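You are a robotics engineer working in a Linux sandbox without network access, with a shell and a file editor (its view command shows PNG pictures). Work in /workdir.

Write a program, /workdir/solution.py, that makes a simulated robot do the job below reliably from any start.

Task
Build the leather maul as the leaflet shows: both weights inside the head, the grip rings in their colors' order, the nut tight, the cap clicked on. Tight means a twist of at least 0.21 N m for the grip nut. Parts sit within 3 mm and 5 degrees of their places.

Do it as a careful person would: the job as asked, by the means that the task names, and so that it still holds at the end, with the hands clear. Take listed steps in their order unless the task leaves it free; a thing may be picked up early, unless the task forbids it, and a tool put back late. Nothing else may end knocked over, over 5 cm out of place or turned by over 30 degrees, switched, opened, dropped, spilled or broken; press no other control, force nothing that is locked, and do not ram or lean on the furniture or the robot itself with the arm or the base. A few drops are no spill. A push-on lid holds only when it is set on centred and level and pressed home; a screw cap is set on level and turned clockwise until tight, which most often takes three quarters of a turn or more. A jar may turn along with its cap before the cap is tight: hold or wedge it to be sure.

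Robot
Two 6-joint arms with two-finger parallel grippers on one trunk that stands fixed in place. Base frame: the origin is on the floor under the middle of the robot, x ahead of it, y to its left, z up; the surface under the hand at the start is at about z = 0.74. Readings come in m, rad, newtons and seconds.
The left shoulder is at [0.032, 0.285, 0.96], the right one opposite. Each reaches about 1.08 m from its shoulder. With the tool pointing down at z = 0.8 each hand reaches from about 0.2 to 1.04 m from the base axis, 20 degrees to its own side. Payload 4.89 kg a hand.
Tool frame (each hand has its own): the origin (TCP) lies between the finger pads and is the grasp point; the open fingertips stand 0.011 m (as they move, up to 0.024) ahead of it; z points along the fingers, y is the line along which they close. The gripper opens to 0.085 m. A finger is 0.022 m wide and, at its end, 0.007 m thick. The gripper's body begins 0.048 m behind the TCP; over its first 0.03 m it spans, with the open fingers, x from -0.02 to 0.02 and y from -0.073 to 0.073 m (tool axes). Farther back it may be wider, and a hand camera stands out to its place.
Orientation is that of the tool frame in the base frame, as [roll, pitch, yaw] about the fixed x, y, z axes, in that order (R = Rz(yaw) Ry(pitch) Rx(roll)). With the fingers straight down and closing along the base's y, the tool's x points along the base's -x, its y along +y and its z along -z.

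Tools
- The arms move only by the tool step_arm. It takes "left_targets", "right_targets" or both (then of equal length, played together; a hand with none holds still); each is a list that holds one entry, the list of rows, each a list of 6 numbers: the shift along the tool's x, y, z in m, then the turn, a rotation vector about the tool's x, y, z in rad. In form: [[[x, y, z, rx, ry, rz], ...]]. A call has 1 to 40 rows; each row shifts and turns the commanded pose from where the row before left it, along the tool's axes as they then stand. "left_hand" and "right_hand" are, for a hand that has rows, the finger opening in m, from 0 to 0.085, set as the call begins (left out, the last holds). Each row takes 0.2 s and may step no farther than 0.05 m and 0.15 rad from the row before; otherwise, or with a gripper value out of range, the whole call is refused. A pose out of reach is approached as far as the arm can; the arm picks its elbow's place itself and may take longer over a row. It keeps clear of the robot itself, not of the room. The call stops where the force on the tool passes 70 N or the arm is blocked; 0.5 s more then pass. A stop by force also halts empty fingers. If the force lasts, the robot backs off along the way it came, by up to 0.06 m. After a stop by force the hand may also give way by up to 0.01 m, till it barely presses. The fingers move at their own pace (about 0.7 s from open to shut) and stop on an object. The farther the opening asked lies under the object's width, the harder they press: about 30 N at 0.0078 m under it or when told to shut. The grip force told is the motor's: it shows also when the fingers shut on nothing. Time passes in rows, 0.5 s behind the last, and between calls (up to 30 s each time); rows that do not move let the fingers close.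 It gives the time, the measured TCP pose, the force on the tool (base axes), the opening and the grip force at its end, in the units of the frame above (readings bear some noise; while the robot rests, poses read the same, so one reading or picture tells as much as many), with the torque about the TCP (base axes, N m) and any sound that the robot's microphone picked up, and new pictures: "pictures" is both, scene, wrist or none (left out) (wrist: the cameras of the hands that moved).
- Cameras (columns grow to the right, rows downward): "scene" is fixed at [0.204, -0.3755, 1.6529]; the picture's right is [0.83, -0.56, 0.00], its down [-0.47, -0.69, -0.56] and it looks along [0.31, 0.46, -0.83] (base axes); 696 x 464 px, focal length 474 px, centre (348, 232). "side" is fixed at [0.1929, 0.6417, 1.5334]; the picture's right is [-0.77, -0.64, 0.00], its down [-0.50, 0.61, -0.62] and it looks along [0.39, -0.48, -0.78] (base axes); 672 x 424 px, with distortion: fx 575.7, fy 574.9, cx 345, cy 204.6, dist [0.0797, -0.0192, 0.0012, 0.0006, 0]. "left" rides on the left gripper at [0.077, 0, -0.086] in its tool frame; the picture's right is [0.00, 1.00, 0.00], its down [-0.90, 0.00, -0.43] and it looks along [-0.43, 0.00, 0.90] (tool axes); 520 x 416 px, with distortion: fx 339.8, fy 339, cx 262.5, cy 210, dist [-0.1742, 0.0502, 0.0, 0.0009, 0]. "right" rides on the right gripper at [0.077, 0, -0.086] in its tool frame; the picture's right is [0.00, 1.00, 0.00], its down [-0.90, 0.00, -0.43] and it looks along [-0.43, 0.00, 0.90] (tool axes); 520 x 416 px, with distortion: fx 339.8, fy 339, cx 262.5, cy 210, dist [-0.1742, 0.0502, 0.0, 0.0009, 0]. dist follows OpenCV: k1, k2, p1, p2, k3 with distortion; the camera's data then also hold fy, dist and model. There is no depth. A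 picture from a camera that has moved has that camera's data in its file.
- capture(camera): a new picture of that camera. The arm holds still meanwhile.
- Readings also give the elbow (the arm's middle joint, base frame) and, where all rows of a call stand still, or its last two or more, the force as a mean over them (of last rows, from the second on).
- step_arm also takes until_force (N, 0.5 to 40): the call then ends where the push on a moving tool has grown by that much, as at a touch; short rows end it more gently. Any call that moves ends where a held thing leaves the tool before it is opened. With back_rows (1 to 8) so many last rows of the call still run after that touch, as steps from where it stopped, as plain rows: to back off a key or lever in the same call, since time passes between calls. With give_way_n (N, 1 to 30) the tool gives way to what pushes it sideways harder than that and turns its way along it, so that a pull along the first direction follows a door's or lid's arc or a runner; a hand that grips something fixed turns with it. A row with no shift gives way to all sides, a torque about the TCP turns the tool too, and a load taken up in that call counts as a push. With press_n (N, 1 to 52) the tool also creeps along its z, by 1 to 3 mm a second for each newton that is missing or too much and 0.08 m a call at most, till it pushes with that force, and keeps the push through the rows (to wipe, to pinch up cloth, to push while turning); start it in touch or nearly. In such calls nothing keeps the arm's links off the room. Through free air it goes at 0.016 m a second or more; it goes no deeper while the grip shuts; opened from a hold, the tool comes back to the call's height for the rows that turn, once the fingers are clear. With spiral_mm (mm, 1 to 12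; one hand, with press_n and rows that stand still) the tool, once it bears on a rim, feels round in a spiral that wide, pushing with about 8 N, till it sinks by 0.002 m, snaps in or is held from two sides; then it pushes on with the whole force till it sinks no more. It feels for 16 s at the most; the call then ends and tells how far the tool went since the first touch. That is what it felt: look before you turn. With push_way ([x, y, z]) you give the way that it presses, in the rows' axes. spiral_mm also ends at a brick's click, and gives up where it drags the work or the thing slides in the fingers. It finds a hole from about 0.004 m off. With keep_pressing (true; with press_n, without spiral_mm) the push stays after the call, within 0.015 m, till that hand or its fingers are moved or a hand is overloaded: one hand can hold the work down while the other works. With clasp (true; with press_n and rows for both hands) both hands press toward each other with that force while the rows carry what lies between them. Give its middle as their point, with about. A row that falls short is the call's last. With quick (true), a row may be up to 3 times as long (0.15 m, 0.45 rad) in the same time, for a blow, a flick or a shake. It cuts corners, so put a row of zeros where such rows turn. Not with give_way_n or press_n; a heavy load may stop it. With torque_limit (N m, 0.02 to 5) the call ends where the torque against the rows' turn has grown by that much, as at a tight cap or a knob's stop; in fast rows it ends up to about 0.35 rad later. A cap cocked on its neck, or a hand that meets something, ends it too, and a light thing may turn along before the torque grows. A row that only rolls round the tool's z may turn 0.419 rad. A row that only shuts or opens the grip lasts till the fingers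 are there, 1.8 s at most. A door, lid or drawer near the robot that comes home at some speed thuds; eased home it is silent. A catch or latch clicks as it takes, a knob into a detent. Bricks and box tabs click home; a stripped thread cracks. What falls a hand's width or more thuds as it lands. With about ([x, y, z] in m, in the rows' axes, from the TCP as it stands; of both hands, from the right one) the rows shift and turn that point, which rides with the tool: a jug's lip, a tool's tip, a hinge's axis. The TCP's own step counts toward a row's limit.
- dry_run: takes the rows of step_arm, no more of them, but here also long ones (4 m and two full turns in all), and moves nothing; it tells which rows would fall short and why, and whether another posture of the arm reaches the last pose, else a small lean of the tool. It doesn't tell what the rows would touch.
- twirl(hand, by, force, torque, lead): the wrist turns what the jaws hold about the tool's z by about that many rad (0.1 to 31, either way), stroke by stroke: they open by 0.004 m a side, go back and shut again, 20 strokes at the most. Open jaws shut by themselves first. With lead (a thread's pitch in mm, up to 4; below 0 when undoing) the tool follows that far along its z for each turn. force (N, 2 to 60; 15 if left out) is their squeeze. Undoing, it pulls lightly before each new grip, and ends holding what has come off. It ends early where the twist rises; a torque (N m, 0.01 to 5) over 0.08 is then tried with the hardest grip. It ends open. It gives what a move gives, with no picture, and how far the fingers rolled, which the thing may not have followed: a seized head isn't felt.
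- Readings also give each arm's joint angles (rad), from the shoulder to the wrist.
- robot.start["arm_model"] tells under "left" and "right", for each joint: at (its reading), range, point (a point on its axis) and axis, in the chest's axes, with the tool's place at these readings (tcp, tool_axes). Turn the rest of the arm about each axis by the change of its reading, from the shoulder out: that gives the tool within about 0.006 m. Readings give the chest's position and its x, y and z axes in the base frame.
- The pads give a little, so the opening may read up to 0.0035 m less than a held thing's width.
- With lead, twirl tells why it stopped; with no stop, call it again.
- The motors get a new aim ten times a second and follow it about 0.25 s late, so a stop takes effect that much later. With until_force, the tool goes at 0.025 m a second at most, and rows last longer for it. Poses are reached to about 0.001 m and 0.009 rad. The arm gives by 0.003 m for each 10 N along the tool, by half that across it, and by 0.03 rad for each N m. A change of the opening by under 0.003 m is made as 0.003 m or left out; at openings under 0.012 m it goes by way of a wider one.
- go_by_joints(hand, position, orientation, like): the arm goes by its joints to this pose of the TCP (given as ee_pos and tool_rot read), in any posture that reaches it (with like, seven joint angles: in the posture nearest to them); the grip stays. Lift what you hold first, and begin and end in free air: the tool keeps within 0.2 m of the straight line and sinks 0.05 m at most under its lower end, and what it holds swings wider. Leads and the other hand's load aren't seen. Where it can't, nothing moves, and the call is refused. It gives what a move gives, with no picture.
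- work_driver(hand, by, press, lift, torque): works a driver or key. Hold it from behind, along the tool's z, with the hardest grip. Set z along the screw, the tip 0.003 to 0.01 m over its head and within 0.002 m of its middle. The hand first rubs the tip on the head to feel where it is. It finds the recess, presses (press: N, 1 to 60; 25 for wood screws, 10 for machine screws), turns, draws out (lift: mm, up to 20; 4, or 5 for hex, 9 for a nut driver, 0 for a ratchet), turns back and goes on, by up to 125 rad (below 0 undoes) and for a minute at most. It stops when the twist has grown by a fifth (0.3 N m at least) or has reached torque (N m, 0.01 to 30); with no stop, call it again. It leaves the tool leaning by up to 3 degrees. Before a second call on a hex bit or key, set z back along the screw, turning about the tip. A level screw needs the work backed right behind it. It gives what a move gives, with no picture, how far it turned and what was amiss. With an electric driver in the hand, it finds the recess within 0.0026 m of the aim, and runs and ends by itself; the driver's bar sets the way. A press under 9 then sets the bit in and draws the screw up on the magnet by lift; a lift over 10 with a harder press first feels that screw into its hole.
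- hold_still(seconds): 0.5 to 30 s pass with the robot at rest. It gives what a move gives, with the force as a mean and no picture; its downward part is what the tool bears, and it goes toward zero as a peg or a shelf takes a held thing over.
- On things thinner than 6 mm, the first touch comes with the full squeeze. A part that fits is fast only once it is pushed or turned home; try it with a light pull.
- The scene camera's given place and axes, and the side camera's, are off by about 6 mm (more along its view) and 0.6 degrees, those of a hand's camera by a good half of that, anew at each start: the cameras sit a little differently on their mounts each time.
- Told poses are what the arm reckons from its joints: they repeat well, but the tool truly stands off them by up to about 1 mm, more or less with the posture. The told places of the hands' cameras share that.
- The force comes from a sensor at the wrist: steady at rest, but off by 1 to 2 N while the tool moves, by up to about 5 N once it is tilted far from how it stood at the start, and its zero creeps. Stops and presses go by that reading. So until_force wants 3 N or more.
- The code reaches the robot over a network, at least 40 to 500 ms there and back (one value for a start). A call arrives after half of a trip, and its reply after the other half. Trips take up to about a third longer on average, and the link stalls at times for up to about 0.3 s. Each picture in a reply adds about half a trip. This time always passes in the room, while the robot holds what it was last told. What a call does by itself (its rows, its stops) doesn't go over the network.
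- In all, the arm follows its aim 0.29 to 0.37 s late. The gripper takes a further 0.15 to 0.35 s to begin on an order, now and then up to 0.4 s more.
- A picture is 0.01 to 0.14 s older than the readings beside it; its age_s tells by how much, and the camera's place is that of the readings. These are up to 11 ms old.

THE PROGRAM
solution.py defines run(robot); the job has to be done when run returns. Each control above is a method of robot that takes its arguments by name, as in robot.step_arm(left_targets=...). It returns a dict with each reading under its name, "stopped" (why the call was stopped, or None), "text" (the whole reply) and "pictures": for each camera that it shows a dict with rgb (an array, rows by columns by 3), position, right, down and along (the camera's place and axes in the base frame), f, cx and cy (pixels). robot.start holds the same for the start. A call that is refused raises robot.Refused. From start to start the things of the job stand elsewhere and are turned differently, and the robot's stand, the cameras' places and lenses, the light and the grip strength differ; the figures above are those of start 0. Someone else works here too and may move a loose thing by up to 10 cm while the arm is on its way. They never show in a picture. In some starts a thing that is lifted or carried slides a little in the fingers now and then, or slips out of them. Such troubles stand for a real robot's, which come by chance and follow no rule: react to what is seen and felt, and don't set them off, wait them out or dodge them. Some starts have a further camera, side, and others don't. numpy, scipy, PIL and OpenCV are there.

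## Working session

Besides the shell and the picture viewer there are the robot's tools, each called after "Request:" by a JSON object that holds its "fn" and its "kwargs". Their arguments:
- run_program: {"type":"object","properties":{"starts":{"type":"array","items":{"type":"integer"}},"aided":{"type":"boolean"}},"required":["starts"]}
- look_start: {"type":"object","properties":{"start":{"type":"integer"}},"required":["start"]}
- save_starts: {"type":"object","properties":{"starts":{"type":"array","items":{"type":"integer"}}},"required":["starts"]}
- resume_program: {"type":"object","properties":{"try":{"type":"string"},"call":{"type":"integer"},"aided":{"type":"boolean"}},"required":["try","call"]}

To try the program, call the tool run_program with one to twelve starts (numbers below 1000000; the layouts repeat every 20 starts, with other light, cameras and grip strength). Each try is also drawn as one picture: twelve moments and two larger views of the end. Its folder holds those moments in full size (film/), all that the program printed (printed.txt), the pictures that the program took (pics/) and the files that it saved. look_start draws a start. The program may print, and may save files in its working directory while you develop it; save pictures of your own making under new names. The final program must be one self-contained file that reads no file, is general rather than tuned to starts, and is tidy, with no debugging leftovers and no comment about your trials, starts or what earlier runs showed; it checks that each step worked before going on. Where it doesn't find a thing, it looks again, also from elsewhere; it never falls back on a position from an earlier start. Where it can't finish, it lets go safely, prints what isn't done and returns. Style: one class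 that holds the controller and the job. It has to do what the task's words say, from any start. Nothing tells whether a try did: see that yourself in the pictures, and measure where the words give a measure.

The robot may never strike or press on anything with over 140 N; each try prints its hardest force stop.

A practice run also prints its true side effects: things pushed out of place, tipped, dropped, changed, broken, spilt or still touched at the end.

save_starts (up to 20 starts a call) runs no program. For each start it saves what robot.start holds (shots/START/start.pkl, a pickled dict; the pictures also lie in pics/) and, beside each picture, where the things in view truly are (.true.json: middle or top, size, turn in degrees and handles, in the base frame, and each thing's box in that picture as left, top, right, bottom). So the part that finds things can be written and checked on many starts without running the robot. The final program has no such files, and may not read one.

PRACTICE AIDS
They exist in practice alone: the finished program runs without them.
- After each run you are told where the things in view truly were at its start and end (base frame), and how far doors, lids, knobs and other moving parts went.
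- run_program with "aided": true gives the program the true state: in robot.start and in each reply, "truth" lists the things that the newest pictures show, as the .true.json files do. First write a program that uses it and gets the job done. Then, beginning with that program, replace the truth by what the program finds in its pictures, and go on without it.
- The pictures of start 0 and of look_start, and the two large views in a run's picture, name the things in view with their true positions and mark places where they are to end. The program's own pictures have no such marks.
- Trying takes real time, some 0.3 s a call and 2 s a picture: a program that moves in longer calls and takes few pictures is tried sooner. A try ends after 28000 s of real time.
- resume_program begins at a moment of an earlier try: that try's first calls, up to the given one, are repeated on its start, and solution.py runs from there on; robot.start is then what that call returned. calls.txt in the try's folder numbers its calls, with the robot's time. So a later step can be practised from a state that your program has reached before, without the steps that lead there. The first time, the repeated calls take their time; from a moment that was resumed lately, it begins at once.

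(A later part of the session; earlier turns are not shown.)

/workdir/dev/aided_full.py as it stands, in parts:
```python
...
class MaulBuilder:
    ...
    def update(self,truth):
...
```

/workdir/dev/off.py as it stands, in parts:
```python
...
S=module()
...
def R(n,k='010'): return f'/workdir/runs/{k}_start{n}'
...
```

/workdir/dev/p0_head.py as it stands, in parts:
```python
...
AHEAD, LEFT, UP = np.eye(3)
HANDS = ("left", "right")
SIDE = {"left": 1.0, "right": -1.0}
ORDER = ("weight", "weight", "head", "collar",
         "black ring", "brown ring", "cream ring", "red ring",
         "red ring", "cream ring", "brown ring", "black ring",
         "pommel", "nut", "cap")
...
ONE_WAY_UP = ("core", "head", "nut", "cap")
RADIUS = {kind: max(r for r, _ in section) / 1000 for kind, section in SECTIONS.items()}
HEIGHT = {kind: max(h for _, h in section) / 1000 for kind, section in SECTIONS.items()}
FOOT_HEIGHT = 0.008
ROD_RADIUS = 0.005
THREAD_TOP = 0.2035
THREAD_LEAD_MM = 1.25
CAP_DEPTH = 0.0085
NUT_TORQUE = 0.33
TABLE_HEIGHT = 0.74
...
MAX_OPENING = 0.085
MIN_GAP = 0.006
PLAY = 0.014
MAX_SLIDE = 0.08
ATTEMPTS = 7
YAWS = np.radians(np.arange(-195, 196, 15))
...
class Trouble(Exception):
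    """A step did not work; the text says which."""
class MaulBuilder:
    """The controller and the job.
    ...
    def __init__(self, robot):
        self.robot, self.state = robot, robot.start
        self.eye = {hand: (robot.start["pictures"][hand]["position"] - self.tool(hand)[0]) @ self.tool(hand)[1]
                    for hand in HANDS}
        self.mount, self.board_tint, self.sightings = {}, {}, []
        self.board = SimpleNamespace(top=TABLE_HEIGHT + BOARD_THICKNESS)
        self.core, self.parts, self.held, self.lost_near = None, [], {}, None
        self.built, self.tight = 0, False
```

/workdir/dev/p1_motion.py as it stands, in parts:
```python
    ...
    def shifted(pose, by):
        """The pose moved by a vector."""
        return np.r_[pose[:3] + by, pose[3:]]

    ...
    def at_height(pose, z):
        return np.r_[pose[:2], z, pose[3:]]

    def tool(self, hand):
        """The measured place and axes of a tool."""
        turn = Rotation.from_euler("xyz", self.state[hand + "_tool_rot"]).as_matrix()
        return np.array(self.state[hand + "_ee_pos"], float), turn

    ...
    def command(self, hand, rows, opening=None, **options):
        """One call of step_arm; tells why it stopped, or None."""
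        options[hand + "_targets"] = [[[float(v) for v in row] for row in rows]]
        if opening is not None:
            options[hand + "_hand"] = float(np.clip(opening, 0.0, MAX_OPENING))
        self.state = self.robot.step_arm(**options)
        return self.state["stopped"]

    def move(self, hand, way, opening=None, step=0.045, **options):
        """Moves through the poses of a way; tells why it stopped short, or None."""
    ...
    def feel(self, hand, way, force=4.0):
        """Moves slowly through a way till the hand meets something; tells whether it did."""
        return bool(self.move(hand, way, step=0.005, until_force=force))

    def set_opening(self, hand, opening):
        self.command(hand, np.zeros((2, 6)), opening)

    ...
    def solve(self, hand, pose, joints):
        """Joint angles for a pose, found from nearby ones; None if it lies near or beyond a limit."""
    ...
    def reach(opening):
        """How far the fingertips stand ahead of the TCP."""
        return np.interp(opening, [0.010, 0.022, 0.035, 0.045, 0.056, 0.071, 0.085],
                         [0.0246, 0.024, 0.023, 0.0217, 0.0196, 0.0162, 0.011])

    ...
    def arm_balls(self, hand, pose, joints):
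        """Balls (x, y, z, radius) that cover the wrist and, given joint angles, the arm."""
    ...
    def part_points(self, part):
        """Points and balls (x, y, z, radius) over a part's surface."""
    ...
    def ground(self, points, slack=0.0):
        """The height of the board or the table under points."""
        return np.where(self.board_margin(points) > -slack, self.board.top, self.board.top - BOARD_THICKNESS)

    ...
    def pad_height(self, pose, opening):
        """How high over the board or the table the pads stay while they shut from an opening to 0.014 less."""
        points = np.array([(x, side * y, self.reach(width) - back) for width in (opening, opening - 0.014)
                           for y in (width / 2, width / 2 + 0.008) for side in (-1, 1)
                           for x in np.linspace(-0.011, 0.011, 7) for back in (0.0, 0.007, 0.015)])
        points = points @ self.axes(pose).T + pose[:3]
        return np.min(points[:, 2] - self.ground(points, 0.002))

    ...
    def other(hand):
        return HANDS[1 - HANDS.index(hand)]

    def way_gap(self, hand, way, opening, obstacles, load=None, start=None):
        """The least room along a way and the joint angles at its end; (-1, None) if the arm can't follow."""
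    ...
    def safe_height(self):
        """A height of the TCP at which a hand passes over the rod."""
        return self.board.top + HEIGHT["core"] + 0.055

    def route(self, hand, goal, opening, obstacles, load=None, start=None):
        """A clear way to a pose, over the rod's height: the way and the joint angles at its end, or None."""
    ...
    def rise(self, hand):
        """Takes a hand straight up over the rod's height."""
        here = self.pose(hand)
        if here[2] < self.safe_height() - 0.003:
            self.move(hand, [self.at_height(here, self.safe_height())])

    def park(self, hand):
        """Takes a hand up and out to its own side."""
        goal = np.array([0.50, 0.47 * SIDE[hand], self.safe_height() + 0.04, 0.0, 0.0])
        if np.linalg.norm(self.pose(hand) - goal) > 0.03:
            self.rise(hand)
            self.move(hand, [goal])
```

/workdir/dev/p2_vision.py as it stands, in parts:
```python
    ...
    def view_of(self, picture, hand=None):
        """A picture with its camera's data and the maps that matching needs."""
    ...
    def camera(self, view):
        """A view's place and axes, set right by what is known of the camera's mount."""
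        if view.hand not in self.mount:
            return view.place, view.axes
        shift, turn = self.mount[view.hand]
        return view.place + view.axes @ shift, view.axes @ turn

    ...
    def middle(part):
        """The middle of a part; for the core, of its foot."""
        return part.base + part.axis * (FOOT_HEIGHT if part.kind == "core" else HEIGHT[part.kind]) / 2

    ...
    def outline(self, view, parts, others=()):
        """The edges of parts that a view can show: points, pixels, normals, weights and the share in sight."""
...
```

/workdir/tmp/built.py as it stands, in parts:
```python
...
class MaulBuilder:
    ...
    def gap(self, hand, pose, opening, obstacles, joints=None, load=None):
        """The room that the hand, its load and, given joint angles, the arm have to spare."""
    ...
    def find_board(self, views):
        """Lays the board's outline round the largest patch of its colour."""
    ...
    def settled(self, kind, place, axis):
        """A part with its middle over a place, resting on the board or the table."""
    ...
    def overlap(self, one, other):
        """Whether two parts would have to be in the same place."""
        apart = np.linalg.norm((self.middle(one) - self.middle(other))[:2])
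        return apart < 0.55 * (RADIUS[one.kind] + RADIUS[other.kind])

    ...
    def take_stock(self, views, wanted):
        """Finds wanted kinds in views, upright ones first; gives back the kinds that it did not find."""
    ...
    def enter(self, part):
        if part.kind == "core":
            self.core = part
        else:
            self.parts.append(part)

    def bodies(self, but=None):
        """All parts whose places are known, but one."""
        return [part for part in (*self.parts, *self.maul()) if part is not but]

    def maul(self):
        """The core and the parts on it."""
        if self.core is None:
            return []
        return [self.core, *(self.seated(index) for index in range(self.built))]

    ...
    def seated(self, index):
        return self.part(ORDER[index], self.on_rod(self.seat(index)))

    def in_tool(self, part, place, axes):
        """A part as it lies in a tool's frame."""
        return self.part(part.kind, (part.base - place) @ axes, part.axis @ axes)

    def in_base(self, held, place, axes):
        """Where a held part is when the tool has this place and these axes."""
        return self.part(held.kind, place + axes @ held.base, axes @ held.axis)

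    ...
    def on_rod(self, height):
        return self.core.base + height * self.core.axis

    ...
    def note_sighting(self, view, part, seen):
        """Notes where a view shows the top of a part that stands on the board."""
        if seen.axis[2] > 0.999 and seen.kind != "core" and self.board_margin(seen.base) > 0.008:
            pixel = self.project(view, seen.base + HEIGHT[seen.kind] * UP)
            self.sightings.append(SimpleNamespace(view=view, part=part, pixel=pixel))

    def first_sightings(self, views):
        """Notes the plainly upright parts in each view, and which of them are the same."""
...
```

```bash
cd /workdir; cat > dev/p4_look.py <<'E'

    # --------------------------------------------------------- looking round

    def look(self, hand):
        """A new view from a hand's camera."""
        self.command(hand, np.zeros((1, 6)), pictures="wrist")
        return self.view_of(self.state["pictures"][hand], hand)

    def on_board(self, ahead, left):
        """The point of the board's plane that lies so far from its middle."""
        return np.r_[self.board.centre + self.board.axes @ [ahead, left], self.board.top]

    def hands_for(self, place):
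        """Both hands, the one on a place's side of the board first."""
        return HANDS if place[1] > self.board.centre[1] else HANDS[::-1]

    def look_round(self, outlooks):
        """Views from over places, each given with the hand's yaw in degrees."""
        views = []
        for place, yaw in outlooks:
            hand = self.hands_for(place)[0]
            self.park(self.other(hand))
            for share in (1.0, 0.9, 0.8):
                pose = np.r_[share * place[:2], self.board.top + 0.3, np.radians([yaw, 15])]
                found = self.route(hand, pose, MAX_OPENING, self.obstacles())
                if found and not self.move(hand, found[0], MAX_OPENING):
                    views.append(self.look(hand))
                    break
        return views

    def board_outlooks(self):
        length = self.board.half[1]
        return [(self.on_board(ahead, side * share * length), side * yaw) for side in (1, -1)
                for ahead, share, yaw in ((0.0, 0.25, -80), (-0.02, 0.6, 0), (0.0, 0.75, 80))]

    def table_outlooks(self):
        depth, length = self.board.half
        return [(self.on_board(ahead, side * left), side * yaw) for side in (-1, 1)
                for ahead, left, yaw in ((0.0, length + 0.15, -80), (-depth - 0.08, length, -40),
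                                         (-depth - 0.1, 0.1, 0))]

    def survey(self):
        """Finds the board, how the hands' cameras sit, and the parts."""
        try:
            self.find_board([self.view_of(picture, name if name in HANDS else None)
                             for name, picture in self.robot.start["pictures"].items()])
        except Trouble:
            self.board.centre, self.board.axes, self.board.half = np.array([0.7, 0.0]), np.eye(2), np.array([0.2, 0.5])
            self.find_board(self.look_round(self.board_outlooks()))
        views = self.look_round(self.board_outlooks())
        self.first_sightings(views)
        self.map_out(views)
        self.feel_board()
        self.map_out(views)

    def map_out(self, views):
        """Works out the cameras' mounts, the board's outline and the parts' places anew from views."""
        for hand in HANDS:
            self.calibrate(hand)
        self.find_board(views)
        self.core, self.parts = None, []
        self.take_stock(views, self.missing())
        for sighting in self.sightings:
            sighting.part = next((part for part in self.parts if part.kind == sighting.part.kind
                                  and self.overlap(part, sighting.part)), sighting.part)

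    def feel_board(self):
        """Measures the board's height with a light touch of the fingertips."""
        for spot in self.free_spots(0.02)[:4]:
            hand = self.hands_for(spot)[0]
            self.park(self.other(hand))
            pose = np.r_[spot + 0.06 * UP, 0.0, 0.0]
            found = self.route(hand, pose, 0.02, self.obstacles())
            if found and not self.move(hand, found[0], 0.02):
                touched = self.move(hand, [self.shifted(pose, -0.07 * UP)], step=0.003, until_force=4)
                top = self.pose(hand)[2] - self.reach(self.opening(hand))
                self.move(hand, [pose])
                if touched and top < self.board.top + 0.005:
                    self.board.top = top
                    return

    def free_spots(self, radius, away_from=None):
        """Places on the board for a thing of a radius, the roomiest and handiest first."""
        depth, length = self.board.half - radius - 0.015
        spots = np.array([self.on_board(ahead, left) for ahead in np.arange(-depth, depth - 0.03, 0.01)
                          for left in np.arange(-length, length, 0.01)])
        room = np.full(len(spots), 0.08)
        for body in self.bodies():
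            points = self.part_points(body)
            tall = 0.08 if points[:, 2].max() > self.board.top + 0.1 else 0.0
            room = np.minimum(room, cdist(spots[:, :2], points[:, :2]).min(axis=1) - radius - tall)
        merit = room - 0.1 * np.linalg.norm(spots - self.on_board(-0.05, 0.0), axis=1)
        chosen = [] if away_from is None else [away_from]
        for index in np.argsort(-merit):
            if room[index] > 0.015 and all(np.linalg.norm(spots[index] - spot) > 0.05 for spot in chosen):
                chosen.append(spots[index])
        return chosen[away_from is not None:]

    def missing(self):
        """The kinds that are still needed and whose places aren't known."""
        wanted = Counter(ORDER[self.built:]) - Counter(part.kind for part in self.parts)
        return [*wanted.elements(), *(["core"] if self.core is None else [])]

    def forget(self, part):
        self.parts = [other for other in self.parts if other is not part]
        if part is self.core:
            self.core = None

    def review(self, view, target=None):
        """Sets right the loose parts that a view shows and forgets those that are gone; tells if target is there."""
        there = True
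        for part in [*self.parts, *([self.core] if target is self.core is not None else [])]:
            others, eye = self.bodies(part), self.camera(view)[0]
            steep = np.linalg.norm((eye - part.base)[:2]) < 1.2 * (eye - part.base)[2]
            if part is not target and not (steep and self.outline(view, [part], others).share > 0.9):
                continue
            seen = self.polish([view], part, others)
            rating = self.rating([view], seen, others)
            if rating is None:
                continue
            if rating > (0.45 if part is not target else 0.3):
                self.note_sighting(view, part, seen)
                part.base, part.axis = seen.base, seen.axis
            elif rating < 0.2 or part is target:
                self.forget(part)
                self.lost_near, there = part.base, there and part is not target
        return there

    def search(self):
        """Looks for what is missing: near where it was last, over the board, then over the table round it."""
        rounds = [self.board_outlooks(), self.table_outlooks()]
        if self.lost_near is not None:
            rounds.insert(0, [(self.lost_near, -50), (self.lost_near, 50)])
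        views = []
        for outlooks in rounds:
            for view in self.look_round(outlooks):
                self.review(view)
                views.append(view)
            if not self.take_stock(views, self.missing()):
                break
        self.lost_near = None

    def find_maul(self):
        """Makes sure of where the maul stands, looking from over its last place."""
        for yaw in (-50, 50, 0):
            if any(self.fit_maul(view) for view in self.look_round([(self.core.base - 0.12 * AHEAD, yaw)])):
                return
        if self.built:
            raise Trouble("the maul no longer stands where it stood")
        self.lost_near, self.core = self.core.base, None
E
cat > dev/p5_plan.py <<'E'

    # -------------------------------------------------------------- planning

    @staticmethod
    def width(kind):
        """How wide a kind is where the fingers take it."""
        return 2 * (ROD_RADIUS if kind == "core" else RADIUS[kind])

    def facing(self, part, axes):
        """A part with its top toward a hand, if it has no way up of its own."""
        if part.kind in ONE_WAY_UP or part.axis @ axes[:, 2] < 0:
            return part
        return self.part(part.kind, part.base + HEIGHT[part.kind] * part.axis, -part.axis)

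    def grasp(self, part, yaw, lean):
        """The pose that takes a part by its side, the pads just clear of its underside and of the ground."""
        if abs(part.axis[2]) < 0.99:
            yaw += (np.arctan2(part.axis[1], part.axis[0]) - yaw + np.pi / 2) % np.pi - np.pi / 2
        pose = np.r_[0.0, 0.0, 0.0, yaw, lean]
        axes, width = self.axes(pose), self.width(part.kind)
        part = self.facing(part, axes)
        height = np.abs(part.axis @ axes) @ [0.011, 0.0, 0.008] + GRIP_HEIGHT.get(part.kind, 0.002)
        pose[:3] = part.base + height * part.axis - (self.reach(width) - 0.008) * axes[:, 2]
        return self.shifted(pose, max(0.0, 0.0015 - self.pad_height(pose, width + PLAY)) * UP)

    def as_held(self, part, place, axes):
        """How a part lies in a tool that has shut on it."""
        held = self.in_tool(self.facing(part, axes), place, axes)
        held.base[1] = held.axis[1] = 0.0
        held.axis /= np.linalg.norm(held.axis)
        return held

    def grasps(self, hand, part, leans):
        """The poses with room to take a part, the handiest first."""
        obstacles, opening, found = self.obstacles(part), self.width(part.kind) + PLAY, []
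        yaws = YAWS
        if abs(part.axis[2]) < 0.99:
            yaws = np.arctan2(part.axis[1], part.axis[0]) + np.pi * np.arange(-2, 3)
        own = self.part_points(part)
        for rank, lean in enumerate(np.radians(leans)):
            for yaw in yaws[np.abs(yaws) < 3.8]:
                pose = self.grasp(part, yaw, lean)
                around = np.vstack([obstacles, own[np.linalg.norm(own[:, :3] - pose[:3], axis=1) > 0.06]])
                room = self.gap(hand, pose, opening, around)
                if room >= MIN_GAP:
                    turning = abs(yaw - 0.5 * self.pose(hand)[3])
                    found.append((0.45 * rank + 0.1 * turning - 60 * min(room, 0.016), pose))
        return [pose for _, pose in sorted(found, key=lambda option: option[0])]

    def plan_pick(self, part, leans, placing):
        """A hand, and its way to a grasp after which placing finds a way on; None if there is none."""
        between = part.base if self.core is None else (2 * part.base + self.core.base) / 3
        for hand in self.hands_for(between):
            self.park(self.other(hand))
            obstacles, hopeless = self.obstacles(part), Counter()
            for pose in self.grasps(hand, part, leans):
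                held = self.as_held(part, pose[:3], self.axes(pose))
                slant = round(self.upright_lean(held), 1)
                if hopeless[slant] < 2:
                    found = self.route(hand, pose, self.width(part.kind) + PLAY, obstacles)
                    if found and placing(hand, held, obstacles, (pose, found[1])):
                        return hand, found[0]
                    hopeless[slant] += bool(found)
        return None

    @staticmethod
    def upright_lean(held):
        """The hand's lean at which a held part stands upright."""
        return np.arctan2(held.axis[0], -held.axis[2])

    def holding(self, held, base, yaw):
        """The pose that holds a part upright with its base at a place."""
        pose = np.r_[0.0, 0.0, 0.0, yaw, self.upright_lean(held)]
        return self.shifted(pose, base - self.axes(pose) @ held.base)

    def look_pose(self, hand, held, yaw):
        """The pose over the rod's tip, just so far aside that the camera sees the maul past the held part."""
        pose = self.holding(held, np.zeros(3), 0.0)
        x, _, z = pose[:3] + self.axes(pose) @ self.eye[hand]
        slope = min((-RADIUS[held.kind] - x) / (z - height) for height in (0.0, HEIGHT[held.kind]))
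        aside = max(0.0, 0.012 - x - slope * (z + 0.03), 0.025 - x - slope * (z + 0.03 + HEIGHT["core"]))
        return self.holding(held, self.on_rod(HEIGHT["core"] + 0.03) + aside * np.r_[np.cos(yaw), np.sin(yaw), 0], yaw)

    def plan_thread(self, hand, held, obstacles, start):
        """The way to the look pose and the height at which to let a part go on the rod; None if there is none."""
        seat, opening, options = self.seat(self.built), self.width(held.kind) + PLAY, []
        for yaw in YAWS:
            for height in np.arange(seat, min(seat + MAX_SLIDE + 0.001, max(0.18, seat + 0.001)), 0.008):
                room = self.gap(hand, self.holding(held, self.on_rod(height), yaw), opening, obstacles)
                if room > 0.0025:
                    turning = abs(yaw - 0.7 * start[0][3])
                    options.append((round(height - seat, 2) * 100 + turning, yaw, height))
                    break
        for _, yaw, height in sorted(options):
            look = self.look_pose(hand, held, yaw)
            found = self.route(hand, look, opening, obstacles, self.part_points(held), start)
            down = [self.holding(held, self.on_rod(z), yaw) for z in (HEIGHT["core"] + 0.03, height)]
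            if found and self.way_gap(hand, down, opening, obstacles, start=(look, found[1]))[0] > 0.002:
                return found[0], height
        return None

    def plan_set_down(self, hand, held, obstacles, start):
        """The way to a pose that sets a held part on a free spot, upright or else on its side; or None."""
        lean, opening = self.upright_lean(held), self.width(held.kind) + PLAY
        if abs(lean) > np.radians(110) and held.kind != "core":
            lean -= np.sign(lean) * np.pi / 2
        load, tries = self.part_points(held), 0
        away_from = self.in_base(held, start[0][:3], self.axes(start[0])).base
        for spot in self.free_spots(RADIUS[held.kind], away_from)[:6]:
            for yaw in sorted(YAWS[::2], key=lambda angle: abs(angle - 0.7 * start[0][3])):
                pose = np.r_[0.0, 0.0, 0.0, yaw, lean]
                axes = self.axes(pose)
                pose[:3] = spot - np.r_[(axes @ self.middle(held))[:2], np.min(load[:, :3] @ axes[2])]
                if self.pad_height(pose, opening) > 0 and self.gap(hand, pose, opening, obstacles, load=load) > MIN_GAP:
                    found = self.route(hand, pose, opening, obstacles, load, start)
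                    if found:
                        return found[0]
        return None

    def plan_hold(self):
        """The hand that turns the nut, its pose at the nut, and the other one's way to the maul's foot."""
        obstacles, foot = self.obstacles(), self.part("collar", self.core.base)
        for turner in self.hands_for(self.core.base):
            holder = self.other(turner)
            self.park(turner)
            pose = self.shifted(self.grasp(self.seated(self.built - 1), 0.0, 0.0), 0.002 * UP)
            joints = self.way_gap(turner, [self.at_height(pose, self.safe_height()), pose], 0.04, obstacles)[1]
            if joints is None:
                continue
            sweep = np.vstack([self.arm_balls(turner, pose, joints), np.r_[pose[:3] + 0.1 * UP, 0.11]])
            for yaw in sorted(YAWS, key=lambda angle: abs(angle - SIDE[holder] * np.radians(110))):
                hold = self.grasp(foot, yaw, np.radians(58))
                hold[:3] += (self.reach(self.width("collar")) - self.reach(2 * RADIUS["core"])) * self.axes(hold)[:, 2]
                back = self.shifted(hold, 0.07 * np.r_[np.cos(yaw), np.sin(yaw), 0.3])
                found = self.route(holder, back, HOLD_OPENING, obstacles)
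                if found and self.way_gap(holder, [hold], HOLD_OPENING, np.vstack([obstacles, sweep]),
                                          start=(back, found[1]))[0] > 0.004:
                    return turner, pose, [*found[0], hold]
        return None
E
cat > dev/p6_job.py <<'E'

    # -------------------------------------------------------------- handling

    def here(self, hand):
        return self.pose(hand), self.joints(hand)

    def go(self, hand, way, opening=None):
        """Moves through free air, all the way and with what the hand holds."""
        stopped = self.move(hand, way, opening)
        self.check_hold(hand)
        if stopped:
            raise Trouble(f"the {hand} hand was stopped on its way")

    def check_hold(self, hand):
        """Makes sure that a hand still has its part."""
        held = self.held.get(hand)
        if held is not None and self.opening(hand) < self.width(held.kind) - 0.005:
            del self.held[hand]
            self.lost_near = self.pose(hand)[:3]
            raise Trouble(f"the {held.kind} slipped out of the fingers")

    def pick(self, part, hand, way):
        """Takes a loose part, looking at it from just above and again between the fingers."""
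        pose, width = way[-1], self.width(part.kind)
        opening = width + (0.035 if part.kind == "core" else PLAY)
        self.go(hand, [*way[:-1], self.shifted(pose, 0.06 * UP)], opening)
        for clearance in (0.03, 0.0):
            view = self.look(hand)
            if not self.review(view, part):
                raise Trouble(f"the {part.kind} is no longer where it was")
            self.calibrate(hand)
            seen = self.polish([view], part, self.bodies(part), span=0.002)
            pose = self.grasp(seen, *pose[3:])
            if self.feel(hand, [self.shifted(pose, clearance * UP), pose], force=8):
                self.lost_near = part.base
                raise Trouble(f"the fingers met something beside the {part.kind}")
        self.set_opening(hand, 0.0)
        self.forget(part)
        if abs(self.opening(hand) - width + 0.0007) > 0.0035:
            self.set_opening(hand, max(opening, self.opening(hand) + 0.006))
            self.lost_near = part.base
            raise Trouble(f"the fingers did not shut on the {part.kind}")
        self.held[hand] = self.as_held(seen, *self.tool(hand))

    def release(self, hand):
        """Opens the fingers just clear of the held part; gives back the part where it then is."""
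        part = self.in_base(self.held.pop(hand), *self.tool(hand))
        self.set_opening(hand, self.width(part.kind) + PLAY)
        return part

    def set_down(self, hand):
        """Puts a held part on a free spot of the board, or else straight down."""
        way = self.plan_set_down(hand, self.held[hand], self.obstacles(), self.here(hand))
        if way:
            self.go(hand, [*way[:-1], self.shifted(way[-1], 0.015 * UP)])
        self.feel(hand, [self.at_height(self.pose(hand), way[-1][2] - 0.004 if way else TABLE_HEIGHT)])
        self.check_hold(hand)
        part = self.release(hand)
        axis = UP if part.axis[2] > 0.7 else np.r_[part.axis[:2], 0.0] / np.hypot(*part.axis[:2])
        self.enter(self.settled(part.kind, self.middle(part), axis))
        self.rise(hand)

    def relocate(self, parts):
        """Moves the first of some parts that can be taken to a free spot, and stands it up there."""
        for part in parts:
            leans = (0, 15, 30, -15, 45) if part.axis[2] > 0.99 else (20, 0, 35, -20, -35, 45, -45, 55)
            plan = self.plan_pick(part, leans, self.plan_set_down)
            if plan:
                self.pick(part, *plan)
                self.set_down(plan[0])
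                return
        self.forget(parts[0])
        self.lost_near = parts[0].base
        raise Trouble(f"no hand can take the {parts[0].kind}")

    def let_go(self):
        """Puts down what the hands hold and takes them up."""
        for hand in HANDS:
            if hand in self.held:
                try:
                    self.set_down(hand)
                except Trouble:
                    self.held.pop(hand, None)
            self.rise(hand)

    # --------------------------------------------------------------- the job

    def aim(self, hand):
        """Takes the held part over the rod's tip and measures both; gives the yaw and the height to let go at."""
        for _ in range(3):
            plan = self.plan_thread(hand, self.held[hand], self.obstacles(), self.here(hand))
            if plan is None:
                break
            self.go(hand, plan[0])
            view, stood = self.look(hand), self.core.base
            self.check_hold(hand)
            held, score = self.fit_held(view, self.held[hand])
            if score < 0.3:
                raise Trouble(f"the {held.kind} lies askew in the fingers")
            self.held[hand] = held
            if not self.fit_maul(view, [self.in_base(held, *view.tool)]):
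                self.set_down(hand)
                self.find_maul()
                break
            if np.linalg.norm(self.core.base - stood) < 0.008:
                return plan[0][-1], plan[1]
        raise Trouble(f"the {ORDER[self.built]} could not be brought to the rod")

    def lower(self, hand, yaw, height, aside=0.0):
        """Lowers the held part along the rod toward a height; tells at what height it came to rest."""
        held, off = self.held[hand], aside * np.r_[np.cos(yaw), np.sin(yaw), 0.0]
        now = self.in_base(held, *self.tool(hand)).base[2] - self.core.base[2]
        heights = [z for z in (HEIGHT["core"] + 0.005,) if z < now]
        heights.append(height - (0.004 if height < self.seat(self.built) + 0.001 else 0.0))
        self.feel(hand, [self.holding(held, self.on_rod(z) + off, yaw) for z in heights])
        self.check_hold(hand)
        return self.in_base(held, *self.tool(hand)).base[2] - self.core.base[2]

    def thread(self, hand):
        """Puts the held part on the rod, as far down as the hand can take it; gives the look pose."""
        kind = self.held[hand].kind
        for tries, aside in enumerate((0.0, 0.0, 0.001, -0.001, 0.0)):
            look, height = self.aim(hand)
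            self.go(hand, [self.holding(self.held[hand], self.on_rod(HEIGHT["core"] + z), look[3])
                           for z in (0.03, 0.012)])
            reached = self.lower(hand, look[3], height, aside)
            entered = HEIGHT["core"] - reached
            if reached < height + 0.004 or entered > (0.015 if tries or kind not in HEAVY else 0.1):
                view = self.look(hand)
                if self.score(view, self.maul(), [self.in_base(self.held[hand], *view.tool)]) > -1:
                    return look
        raise Trouble(f"the {kind} does not go on the rod")

    def seat_part(self, hand, look):
        """Lets the threaded part go and sees that it reaches its seat; takes it further down if it hangs."""
        kind, seat = ORDER[self.built], self.seat(self.built)
        for _ in range(3):
            self.release(hand)
            self.rise(hand)
            self.go(hand, [look])
            view = self.look(hand)
            self.fit_maul(view, [self.seated(self.built)])
            height, score = self.height_on_rod(view, kind, seat - 0.004, HEIGHT["core"] + 0.002)
            if score < 0.3:
                self.lost_near = self.core.base
                raise Trouble(f"the {kind} is not to be seen on the rod")
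            if height < seat + 0.007 or score < 0.5:
                return
            part = self.part(kind, self.on_rod(height))
            pose = self.grasp(part, *look[3:])
            self.go(hand, [self.at_height(pose, max(look[2], pose[2] + 0.03))])
            self.feel(hand, [pose], force=8)
            self.set_opening(hand, 0.0)
            self.held[hand] = self.as_held(part, *self.tool(hand))
            self.lower(hand, look[3], max(seat, height - 0.03))
        raise Trouble(f"the {kind} hangs on the rod above its seat")

    def click_on(self, hand):
        """Presses the held cap home on the rod's tip, till it snaps or holds against a light pull."""
        for force in (16, 24, 32):
            self.command(hand, np.zeros((6, 6)), press_n=force)
            if "snap" in self.state["text"] or "click" in self.state["text"]:
                return
        if not self.feel(hand, [self.shifted(self.pose(hand), 0.006 * UP)]):
            raise Trouble("the cap does not click on")
        self.command(hand, np.zeros((6, 6)), press_n=16)

    def add_next(self):
        """One go at the next part; tells whether it is on, or only something was made ready for that."""
        kind = ORDER[self.built]
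        if self.core.axis[2] < 0.99:
            self.relocate([self.core])
            return False
        parts = sorted((part for part in self.parts if part.kind == kind), key=lambda part: -part.axis[2])
        leans = (53,) if kind in HEAVY else (0,) if kind == "cap" else (0, 15, -15, 53, 30)
        for part in parts:
            plan = part.axis[2] > 0.99 and self.plan_pick(part, leans, self.plan_thread)
            if plan:
                self.pick(part, *plan)
                look = self.thread(plan[0])
                if kind == "cap":
                    self.click_on(plan[0])
                self.seat_part(plan[0], look)
                self.built += 1
                return True
        beside = [part for part in self.parts if np.linalg.norm(part.base - parts[0].base) < 0.09]
        self.relocate(parts + sorted(beside, key=lambda part: np.linalg.norm(part.base - parts[0].base))[1:])
        return False

    def tighten(self):
        """Screws the nut down and tight while the other hand holds the maul by its foot."""
        plan = self.plan_hold()
        if plan is None:
            raise Trouble("the hands can't both get at the maul")
        turner, pose, way = plan
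        holder = self.other(turner)
        self.go(holder, way[:-1], HOLD_OPENING)
        try:
            if self.feel(holder, way[-1:], force=6):
                raise Trouble("the hand that is to hold the maul met something")
            self.set_opening(holder, 0.0)
            if abs(self.opening(holder) - 2 * RADIUS["core"]) > 0.004:
                raise Trouble("the fingers did not shut on the maul's foot")
            self.screw(turner, pose)
        finally:
            self.rise(turner)
            self.park(turner)
            self.set_opening(holder, HOLD_OPENING)
            self.move(holder, way[-2:-1])
        return True

    def screw(self, hand, pose):
        """Turns the nut till the twist has risen to NUT_TORQUE with the nut down on the pommel disc."""
        nut, opening = self.built - 1, self.width("nut") + 0.012
        self.go(hand, [self.at_height(pose, self.safe_height())], opening)
        view = self.look(hand)
        if not self.fit_maul(view):
            raise Trouble("the maul is not to be seen under the hand")
        pose = self.shifted(self.grasp(self.seated(nut), 0.0, 0.0), -self.screwed * UP)
        if self.feel(hand, [self.shifted(pose, 0.03 * UP), pose], force=6):
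            raise Trouble("the fingers met something beside the nut")
        for _ in range(6):
            self.state = self.robot.twirl(hand=hand, by=12.5, force=15, torque=NUT_TORQUE, lead=THREAD_LEAD_MM)
            self.screwed += self.state["fingers rolled"] / (2 * np.pi) * THREAD_LEAD_MM / 1000
            if "rose to the torque" in self.state["text"] and self.screwed > 0.006:
                self.tight = True
                return
        raise Trouble("the nut does not come tight")

    def insist(self, step):
        """Repeats a step till it is done, with a search and free hands after whatever goes wrong."""
        reason = f"the {ORDER[min(self.built, len(ORDER) - 1)]} could not be made ready"
        for _ in range(ATTEMPTS):
            if self.lost_near is not None or self.needed():
                self.search()
            if self.needed():
                raise Trouble(f"the {self.needed()} is not to be found")
            try:
                if step():
                    return
            except (Trouble, self.robot.Refused) as trouble:
                reason = str(trouble)
                self.let_go()
        raise Trouble(reason)

    def needed(self):
        """What the next step needs and whose place isn't known, or None."""
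        if self.core is None:
            return "core"
        return None if any(part.kind == ORDER[self.built] for part in self.parts) else ORDER[self.built]

    def build(self):
        """Does the whole job; where it can't, it lets go and says what is left."""
        try:
            self.survey()
            while self.built < len(ORDER):
                if ORDER[self.built] == "cap":
                    self.insist(self.tighten)
                self.insist(self.add_next)
        except (Trouble, self.robot.Refused) as trouble:
            self.let_go()
            left = [*ORDER[self.built:], *([] if self.tight else ["tightening the nut"])]
            print(f"Not finished: {trouble}. Still to do: {', '.join(left)}.")
        for hand in HANDS:
            self.park(hand)


def run(robot):
    MaulBuilder(robot).build()
E
python3 - <<'E'
s=open('/workdir/dev/p0_head.py').read()
s=s.replace('ROD_RADIUS = 0.005\n','ROD_RADIUS = 0.005\nHEAVY = ("weight", "head", "collar")\nGRIP_HEIGHT = {"core": 0.052, "head": 0.033, "cap": 0.004}\n',1)
s=s.replace('PLAY = 0.014\n','PLAY = 0.014\nHOLD_OPENING = 0.072\n')
s=s.replace('self.built, self.tight = 0, False','self.built, self.screwed, self.tight = 0, 0.0, False')
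open('/workdir/dev/p0_head.py','w').write(s)
E
cat > dev/fake.py <<'E'
"""kinematic stand-in for the robot and the vision, to check planning without the simulator"""
import pickle,json,glob,sys,time,numpy as np,types
sys.path.insert(0,'/workdir/dev')
from off import S,kind
from scipy.spatial.transform import Rotation as Rot
class Fake:
    class Refused(Exception): pass
    def __init__(s,n):
        s.start=pickle.load(open(f'/workdir/shots/{n}/start.pkl','rb')); th={}
        for f in glob.glob(f'/workdir/shots/{n}/pics/*.true.json'):
            for t in json.load(open(f))['things']: th[(t['name'],tuple(t['centre']))]=t
        s.truth=list(th.values()); s.st=dict(s.start); s.m=None; s.notes=[]
    def step_arm(s,**k):
        st=s.st=dict(s.st); st['text']='heard: snap'
        for h in('left','right'):
            if h+'_targets' not in k: continue
            p=np.array(st[h+'_ee_pos']);R=Rot.from_euler('xyz',st[h+'_tool_rot']).as_matrix(); q=np.array(st[h+'_joint angles'])
            rows=k[h+'_targets'][0]; assert 0<len(rows)<=40
            for r in rows:
                assert np.linalg.norm(r[:3])<=0.05 and np.linalg.norm(r[3:])<=0.15,r
                p=p+R@r[:3];R=R@Rot.from_rotvec(r[3:]).as_matrix()
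                q2=s.m.solve(h,np.r_[p,np.arctan2(-R[0,1],R[1,1]),np.arctan2(R[2,0],-R[2,2])],q)
                if q2 is None: s.notes.append(f'unreachable {h} {p.round(2)}') if not s.notes or 'unreach' not in s.notes[-1] else 0
                else: q=q2
            st[h+'_ee_pos']=list(p);st[h+'_tool_rot']=list(Rot.from_matrix(R).as_euler('xyz'));st[h+'_joint angles']=list(q)
            if h+'_hand' in k: st[h+'_opening']=k[h+'_hand'] or s.m.expect
            st['time']+=0.2*len(rows)+0.8
        return st
    def twirl(s,**k): return {**s.st,'text':'rose to the torque','fingers rolled':40}
class B(S.MaulBuilder):
    def survey(m):
        st=m.robot.start; m.find_board([m.view_of(p,c if c in S.HANDS else None) for c,p in st['pictures'].items()])
        m.board.half=np.array([0.1625,0.4175]); m.look_round(m.board_outlooks())
        for t in m.robot.truth:
            k=kind(t['name'])
            if k not in S.HEIGHT: continue
            c=np.array(t['centre']); ax=S.UP
            if t['tilt']>60: a=m.rng.uniform(0,6.28) if k!='core' else m.rng.choice([1.57,-1.57])+m.rng.uniform(-.4,.4); ax=np.r_[np.cos(a),np.sin(a),0]
            elif t['tilt']>10: ax=np.array([-np.sin(.63),0,np.cos(.63)]); c[0]=m.board.centre[0]-m.board.half[0]-0.007
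            if k=='core' and ax[2]<.5: c=c-0.107*ax
            m.enter(m.settled(k,c,ax))
        for k in m.missing():
            m.robot.notes.append('added '+k); m.enter(m.settled(k,m.free_spots(0.03)[0],S.UP))
        m.shuffle()
    def shuffle(m): pass
    def look(m,h): return types.SimpleNamespace(tool=m.tool(h),hand=h)
    def review(m,v,t=None): return True
    def calibrate(m,h): pass
    def polish(m,v,p,*a,**k): m.expect=m.width(p.kind); return p
    def fit_held(m,v,h): return h,1
    def fit_maul(m,*a): return True
    def score(m,*a): return 1
    def height_on_rod(m,v,k,lo,hi): return lo,1
    def search(m): raise S.Trouble('search '+str(m.needed()))
    def tighten(m): m.expect=0.056; return super().tighten()
    def pick(m,p,h,w): m.robot.notes.append(f"{p.kind[:3]}{h[0].upper()}{np.degrees(w[-1][4]):.0f}"); return super().pick(p,h,w)
    def set_down(m,h): m.robot.notes.append('DOWN'); return super().set_down(h)
    def let_go(m): m.robot.notes.append('LETGO '+str(sys.exc_info()[1])); return super().let_go()
    def plan_thread(m,h,held,o,st):
        r=super().plan_thread(h,held,o,st)
        if r and h in m.held and held.kind in S.HEAVY and r[1]-m.seat(m.built)>0.001: m.robot.notes.append(f'fall{1000*(r[1]-m.seat(m.built)):.0f}')
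        return r
def go(n,cls=B,seed=0):
    r=Fake(n); m=cls(r); r.m=m; m.rng=np.random.default_rng(seed+n); t=time.time(); m.build()
    print(n,m.built,f"sim {r.st['time']:.0f} cpu {time.time()-t:.0f}",' '.join(r.notes),flush=True)
if __name__=='__main__':
    for n in map(int,sys.argv[1:]): go(n)
E
export OMP_NUM_THREADS=1; timeout 500 python3 dev/fake.py 0
```

```text
0 15 sim 391 cpu 14 weiR53 weiL53 heaL53 colR53 blaR0 broR0 creR0 redL0 redR0 creR0 broR0 blaR0 pomR15 nutR0 capL0
```

```bash
cd /workdir; export OMP_NUM_THREADS=1; (timeout 550 python3 dev/fake.py 1 2 3 4 5 6 7 8 9 > tmp/o1.txt 2>&1 & timeout 550 python3 dev/fake.py 10 11 12 13 14 15 16 17 18 19 > tmp/o2.txt 2>&1; wait); cat tmp/o1.txt tmp/o2.txt
```

```text
1 15 sim 394 cpu 12 weiR53 weiL53 heaL53 colL53 blaL0 broR0 creR0 redR0 redR0 creR0 broR0 blaR0 pomL0 nutL0 capR0
2 15 sim 392 cpu 14 weiR53 weiL53 heaL53 colR53 blaR0 broR0 creR0 redR0 redR0 creR0 broR15 blaR0 pomL0 nutR0 capR0
3 15 sim 400 cpu 15 weiL53 weiL53 heaL53 colL53 blaR0 broR0 creR0 redR0 redR0 creR0 broL15 blaR0 pomL0 nutL0 capL0
4 15 sim 441 cpu 23 weiL53 weiL53 heaL53 colL53 blaL0 broR0 creR0 redR0 redR0 creR0 broR20 DOWN broL0 blaR0 pomR15 nutL0 capR45 DOWN capL0
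5 15 sim 433 cpu 13 weiL53 weiL53 heaL53 colR53 blaL0 broR0 creR0 redR0 redR20 DOWN redL0 creR0 broL15 blaR0 pomL0 nutR0 capR0
6 15 sim 392 cpu 15 weiL53 weiL53 heaL53 colL53 blaR0 broR0 creR0 redR0 redR0 creR0 broR0 blaR0 pomL0 nutL15 capR0
7 15 sim 449 cpu 48 corR35 DOWN weiL53 weiL53 heaL53 colR53 blaL15 broR0 creR0 redL15 redR0 creR0 broR53 blaR0 pomR0 nutL15 LETGO the hands can't both get at the maul capR15 DOWN capR0
8 15 sim 400 cpu 13 weiL53 weiL53 heaL53 colL53 blaR0 broR0 creR0 redR0 redR0 creR0 broL0 blaR0 pomL0 nutL0 capL0
9 15 sim 410 cpu 15 weiR53 weiL53 heaL53 colR53 blaL0 broR0 creR0 redL0 redR0 creR0 broR15 blaR0 pomR15 nutL0 capL0
10 15 sim 401 cpu 14 weiL53 weiL53 heaL53 colL53 blaR0 broR0 creR0 redR0 redR0 creR0 broR0 blaR0 pomL15 nutL0 capL0
11 15 sim 397 cpu 13 weiL53 weiL53 heaL53 colR53 blaL0 broR0 creR0 redR0 redR0 creR0 broR0 blaR0 pomL0 nutR0 capL0
12 15 sim 427 cpu 31 weiL53 weiL53 heaL53 colL53 blaL-15 broR0 creR0 redR0 redR0 creR0 broR0 blaR0 pomR15 nutL0 capL15 DOWN capR0
13 15 sim 398 cpu 12 weiL53 weiL53 heaL53 colR53 blaR0 broR0 creR0 redR0 redR0 creR0 broR0 blaR0 pomL0 nutR0 capL0
Not finished: search weight. Still to do: weight, head, collar, black ring, brown ring, cream ring, red ring, red ring, cream ring, brown ring, black ring, pommel, nut, cap, tightening the nut.
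14 1 sim 57 cpu 4 weiL53 LETGO no hand can take the weight LETGO search weight
15 15 sim 415 cpu 12 weiL53 weiL53 heaL53 colL53 blaR0 broR0 creR0 redR0 redR0 creR20 DOWN creR0 broL0 blaR0 pomL0 nutL0 capR0
16 15 sim 404 cpu 14 weiL53 weiL53 heaL53 colL53 blaL15 broR0 creR0 redR0 redR0 creR0 broL15 blaR0 pomL0 nutR0 capL0
17 15 sim 400 cpu 12 weiL53 weiL53 heaL53 colL53 blaL0 broR0 creR0 redL0 redR0 creR0 broR0 blaR0 pomL0 nutL0 capL0
18 15 sim 388 cpu 11 weiL53 weiL53 heaL53 colL53 blaR0 broR0 creR0 redR0 redR0 creR0 broR0 blaR0 pomL0 nutR0 capL0
19 15 sim 429 cpu 16 weiL53 weiL53 heaL53 colR53 blaL15 broR0 creR0 redR0 redR0 creR0 broR0 blaR0 pomL0 nutL15 capR15 DOWN capL0
```

```bash
cd /workdir; cat > dev/wrap.py <<'E'


# ---- development wrapper
import pickle, time, traceback, os
np.set_printoptions(precision=4, suppress=True, linewidth=200)
def _kind(name):
    return {'maul core':'core','maul weight':'weight','maul head':'head','brass collar':'collar','pommel disc':'pommel','grip nut':'nut','end cap':'cap'}.get(name,name.replace(' grip',''))
class Dev(MaulBuilder):
    def __init__(m, robot):
        m.f=open('log.txt','w'); m.calls=0; m.truth=None; m.events=[]
        super().__init__(robot)
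    def log(m,*a): print(f"[{m.calls} {m.state.get('time',0):.0f}s]",*a,file=m.f,flush=True)
    def event(m,t): m.events.append(f'{m.calls}:{t}'); m.log('!!',t)
    def extra(m):
        return ' | '.join(l for l in m.state['text'].split('\n') if not l.startswith(('left_','right_','chest','time','left joints','right joints','stops so')) and l)[:200]
    def command(m,hand,rows,opening=None,**o):
        r=super().command(hand,rows,opening,**o); m.calls+=1; s=m.state
        if 'pictures' in o: m.truth=s.get('truth')
        else: m.log('   ',hand[0],len(rows),o or '',m.pose(hand),'F',s[hand+'_force'],'op',s[hand+'_opening'],s[hand+'_finger_force'],m.extra())
        if 'heard' in s['text'] and 'press_n' not in o: m.event(m.extra())
        return r
    def look(m,hand):
        v=super().look(hand); v.call=m.calls
        pickle.dump(dict(hand=hand,state={k:x for k,x in m.state.items() if k!='pictures'},cam={k:x for k,x in m.state['pictures'][hand].items() if k!='rgb'},**m.snapshot()),open(f'v{m.calls:03d}.pkl','wb'))
        return v
    def snapshot(m): return {k:getattr(m,k) for k in('eye','mount','board','core','parts','held','built','tight','screwed','board_tint')}
    def err(m,p):
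        c=p.base+p.axis*HEIGHT[p.kind]/2
        T=[t for t in m.truth or [] if _kind(t['name'])==p.kind]
        if not T: return ''
        t=min(T,key=lambda t:np.linalg.norm(t['centre']-c))
        return f"err {(1000*(c-t['centre'])).round(1)} tilt {np.degrees(np.arccos(min(1,p.axis[2]))):.1f}/{t['tilt']}"
    def take_stock(m,views,wanted):
        t=time.process_time(); old=m.bodies(); r=super().take_stock(views,wanted)
        m.log('stock',len(views),'views',round(time.process_time()-t),'s missing',r,[(p.kind,p.base.round(3).tolist(),round(p.axis[2],2),round(p.rating,2)) for p in m.bodies() if hasattr(p,'rating') and not any(p is q for q in old)]); return r
    def feel_board(m): super().feel_board(); m.log('board top',m.board.top,m.board.centre,m.board.half); m.events.append(f'top {m.board.top:.4f}')
    def review(m,view,target=None):
        old=list(m.parts); r=super().review(view,target)
        gone=[p.kind for p in old if not any(p is q for q in m.parts)]
        if gone: m.event(f'gone {gone}')
        if target is not None: m.log('review',target.kind,m.rating([view],target,m.bodies(target)),m.err(target))
        return r
    def pick(m,part,hand,way): m.log('===== pick',part.kind,hand,np.degrees(way[-1][3:]).round(),part.base,part.axis); return super().pick(part,hand,way)
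    def fit_held(m,view,held):
        h,s=super().fit_held(view,held); m.log('held',f'{s:.2f}','slid',(1000*(h.base-held.base)).round(1),m.err(m.in_base(h,*view.tool))); return h,s
    def fit_maul(m,view,others=()):
        b=m.core.base; r=super().fit_maul(view,others); m.log('maul',r,f'{m.score(view,m.maul(),[*m.parts,*others]):.2f}','moved',(1000*(m.core.base-b)).round(1),m.err(m.core))
        if not r: m.event('no maul')
        return r
    def lower(m,hand,yaw,height,aside=0.0):
        r=super().lower(hand,yaw,height,aside); m.log('lower short by',round(1000*(r-height),1),'at',round(r,4))
        if r>height+0.004: m.event(f'jam {ORDER[m.built]} at {r:.3f}')
        return r
    def thread(m,hand):
        r=super().thread(hand); return r
    def height_on_rod(m,view,kind,low,high):
        h,s=super().height_on_rod(view,kind,low,high); m.log('seat',f'{s:.2f}',round(1000*(h-m.seat(m.built)),1),m.err(m.seated(m.built))); return h,s
    def search(m): m.event(f'search {m.missing()}'); return super().search()
    def set_down(m,hand): m.event('set down '+m.held[hand].kind); return super().set_down(hand)
    def let_go(m):
        import sys; m.event('TROUBLE '+str(sys.exc_info()[1])); return super().let_go()
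    def add_next(m):
        pickle.dump({**m.snapshot(),'start':{k:x for k,x in m.robot.start.items() if k in('arm_model','chest axes','chest position')}},open(f'c{m.calls:03d}.pkl','wb')); return super().add_next()
    def tighten(m):
        pickle.dump({**m.snapshot(),'start':{k:x for k,x in m.robot.start.items() if k in('arm_model','chest axes','chest position')}},open(f'c{m.calls:03d}.pkl','wb')); m.log('===== tighten'); return super().tighten()
class Proxy:
    def __init__(s,r): s.r=r; s.start=r.start; s.Refused=r.Refused; s.step_arm=r.step_arm
    def twirl(s,**k):
        st=s.m.state=s.r.twirl(**k); s.m.calls+=1; s.m.log('twirl',k,s.m.pose(k['hand']),st[k['hand']+'_wrist_torque'],s.m.extra(),[x for x in st if not x.startswith(('left','right'))]); return st
def run(robot):
    p=Proxy(robot)
    if RESUME:
        d=pickle.load(open(RESUME,'rb')); p.start={**robot.start,**d.pop('start'),'pictures':{h:{'position':np.zeros(3)} for h in HANDS}}
    m=p.m=Dev(p)
    if RESUME:
        m.__dict__.update(d); m.survey=lambda:None; m.calibrate=lambda h:None; m.calls=int(RESUME[-7:-4])
    try: m.build()
    except Exception:
        m.log(traceback.format_exc()); print('CRASH',traceback.format_exc()[-300:])
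    print('built',m.built,'tight',m.tight,'t',round(m.state['time']),'cpu',round(time.process_time()),'; '.join(m.events)[:600])
E
cat > dev/mk.sh <<'E'
#!/bin/sh
# usage: mk.sh dev [resume.pkl] | final
cd /workdir; cat dev/p[0-9]_*.py > solution.py
if [ "$1" = dev ]; then cat dev/wrap.py >> solution.py; echo "RESUME='$2'" >> solution.py; fi
python3 -c "import ast;ast.parse(open('/workdir/solution.py').read())"
E
chmod +x dev/mk.sh; dev/mk.sh dev
```

```text
(no output)
```

Request:
{"fn": "run_program", "kwargs": {"starts": [0], "aided": true}}

```text
start 0: the program ran to its end; ended at 762 s after 277 calls; force stops 0; side effects: none; picture: runs/012_start0/film.png
truly, at the start (base frame, m): maul core middle [0.495, -0.071, 0.863], turned -81.0 degrees; maul weight middle [0.554, 0.135, 0.762], turned -6.0 degrees; maul weight middle [0.539, 0.306, 0.762], turned -35.0 degrees; maul head middle [0.542, 0.423, 0.782], turned 48.0 degrees; brass collar middle [0.585, 0.063, 0.757], turned 27.0 degrees; black grip ring middle [0.741, 0.043, 0.759], turned -74.0 degrees; brown grip ring middle [0.58, -0.229, 0.759], turned -127.0 degrees; cream grip ring middle [0.751, -0.228, 0.759], turned -105.0 degrees; red grip ring middle [0.557, 0.187, 0.759], turned 98.0 degrees; red grip ring middle [0.71, -0.149, 0.759], turned 24.0 degrees; cream grip ring middle [0.585, -0.091, 0.759], turned -90.0 degrees; brown grip ring middle [0.657, 0.073, 0.759], turned -118.0 degrees; black grip ring middle [0.578, -0.29, 0.759], turned -71.0 degrees; pommel disc middle [0.742, 0.098, 0.757], turned 88.0 degrees; grip nut middle [0.659, 0.156, 0.759], turned 160.0 degrees; end cap middle [0.594, 0.274, 0.76], turned -128.0 degrees
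truly, at the end (base frame, m): maul core middle [0.499, -0.068, 0.863], turned -80.0 degrees; maul weight middle [0.499, -0.067, 0.77], turned 9.0 degrees; maul weight middle [0.499, -0.067, 0.79], turned 26.0 degrees; maul head middle [0.499, -0.067, 0.79], turned 79.0 degrees; brass collar middle [0.499, -0.067, 0.825], turned 58.0 degrees; black grip ring middle [0.499, -0.067, 0.837], turned -92.0 degrees; brown grip ring middle [0.499, -0.067, 0.85], turned -122.0 degrees; cream grip ring middle [0.499, -0.067, 0.904], turned -104.0 degrees; red grip ring middle [0.499, -0.068, 0.89], turned 119.0 degrees; red grip ring middle [0.499, -0.068, 0.877], turned 29.0 degrees; cream grip ring middle [0.499, -0.068, 0.864], turned -104.0 degrees; brown grip ring middle [0.499, -0.068, 0.917], turned -117.0 degrees; black grip ring middle [0.499, -0.068, 0.931], turned -70.0 degrees; pommel disc middle [0.499, -0.068, 0.943], turned 119.0 degrees; grip nut middle [0.499, -0.068, 0.955], turned 127.0 degrees; end cap middle [0.499, -0.068, 0.973], turned -147.0 degrees
built 15 tight True t 762 cpu 45 top 0.7520; 63:jam head at 0.048; 88:gone ['black ring']; 88:TROUBLE the black ring is no longer where it was; 89:search ['black ring']
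```

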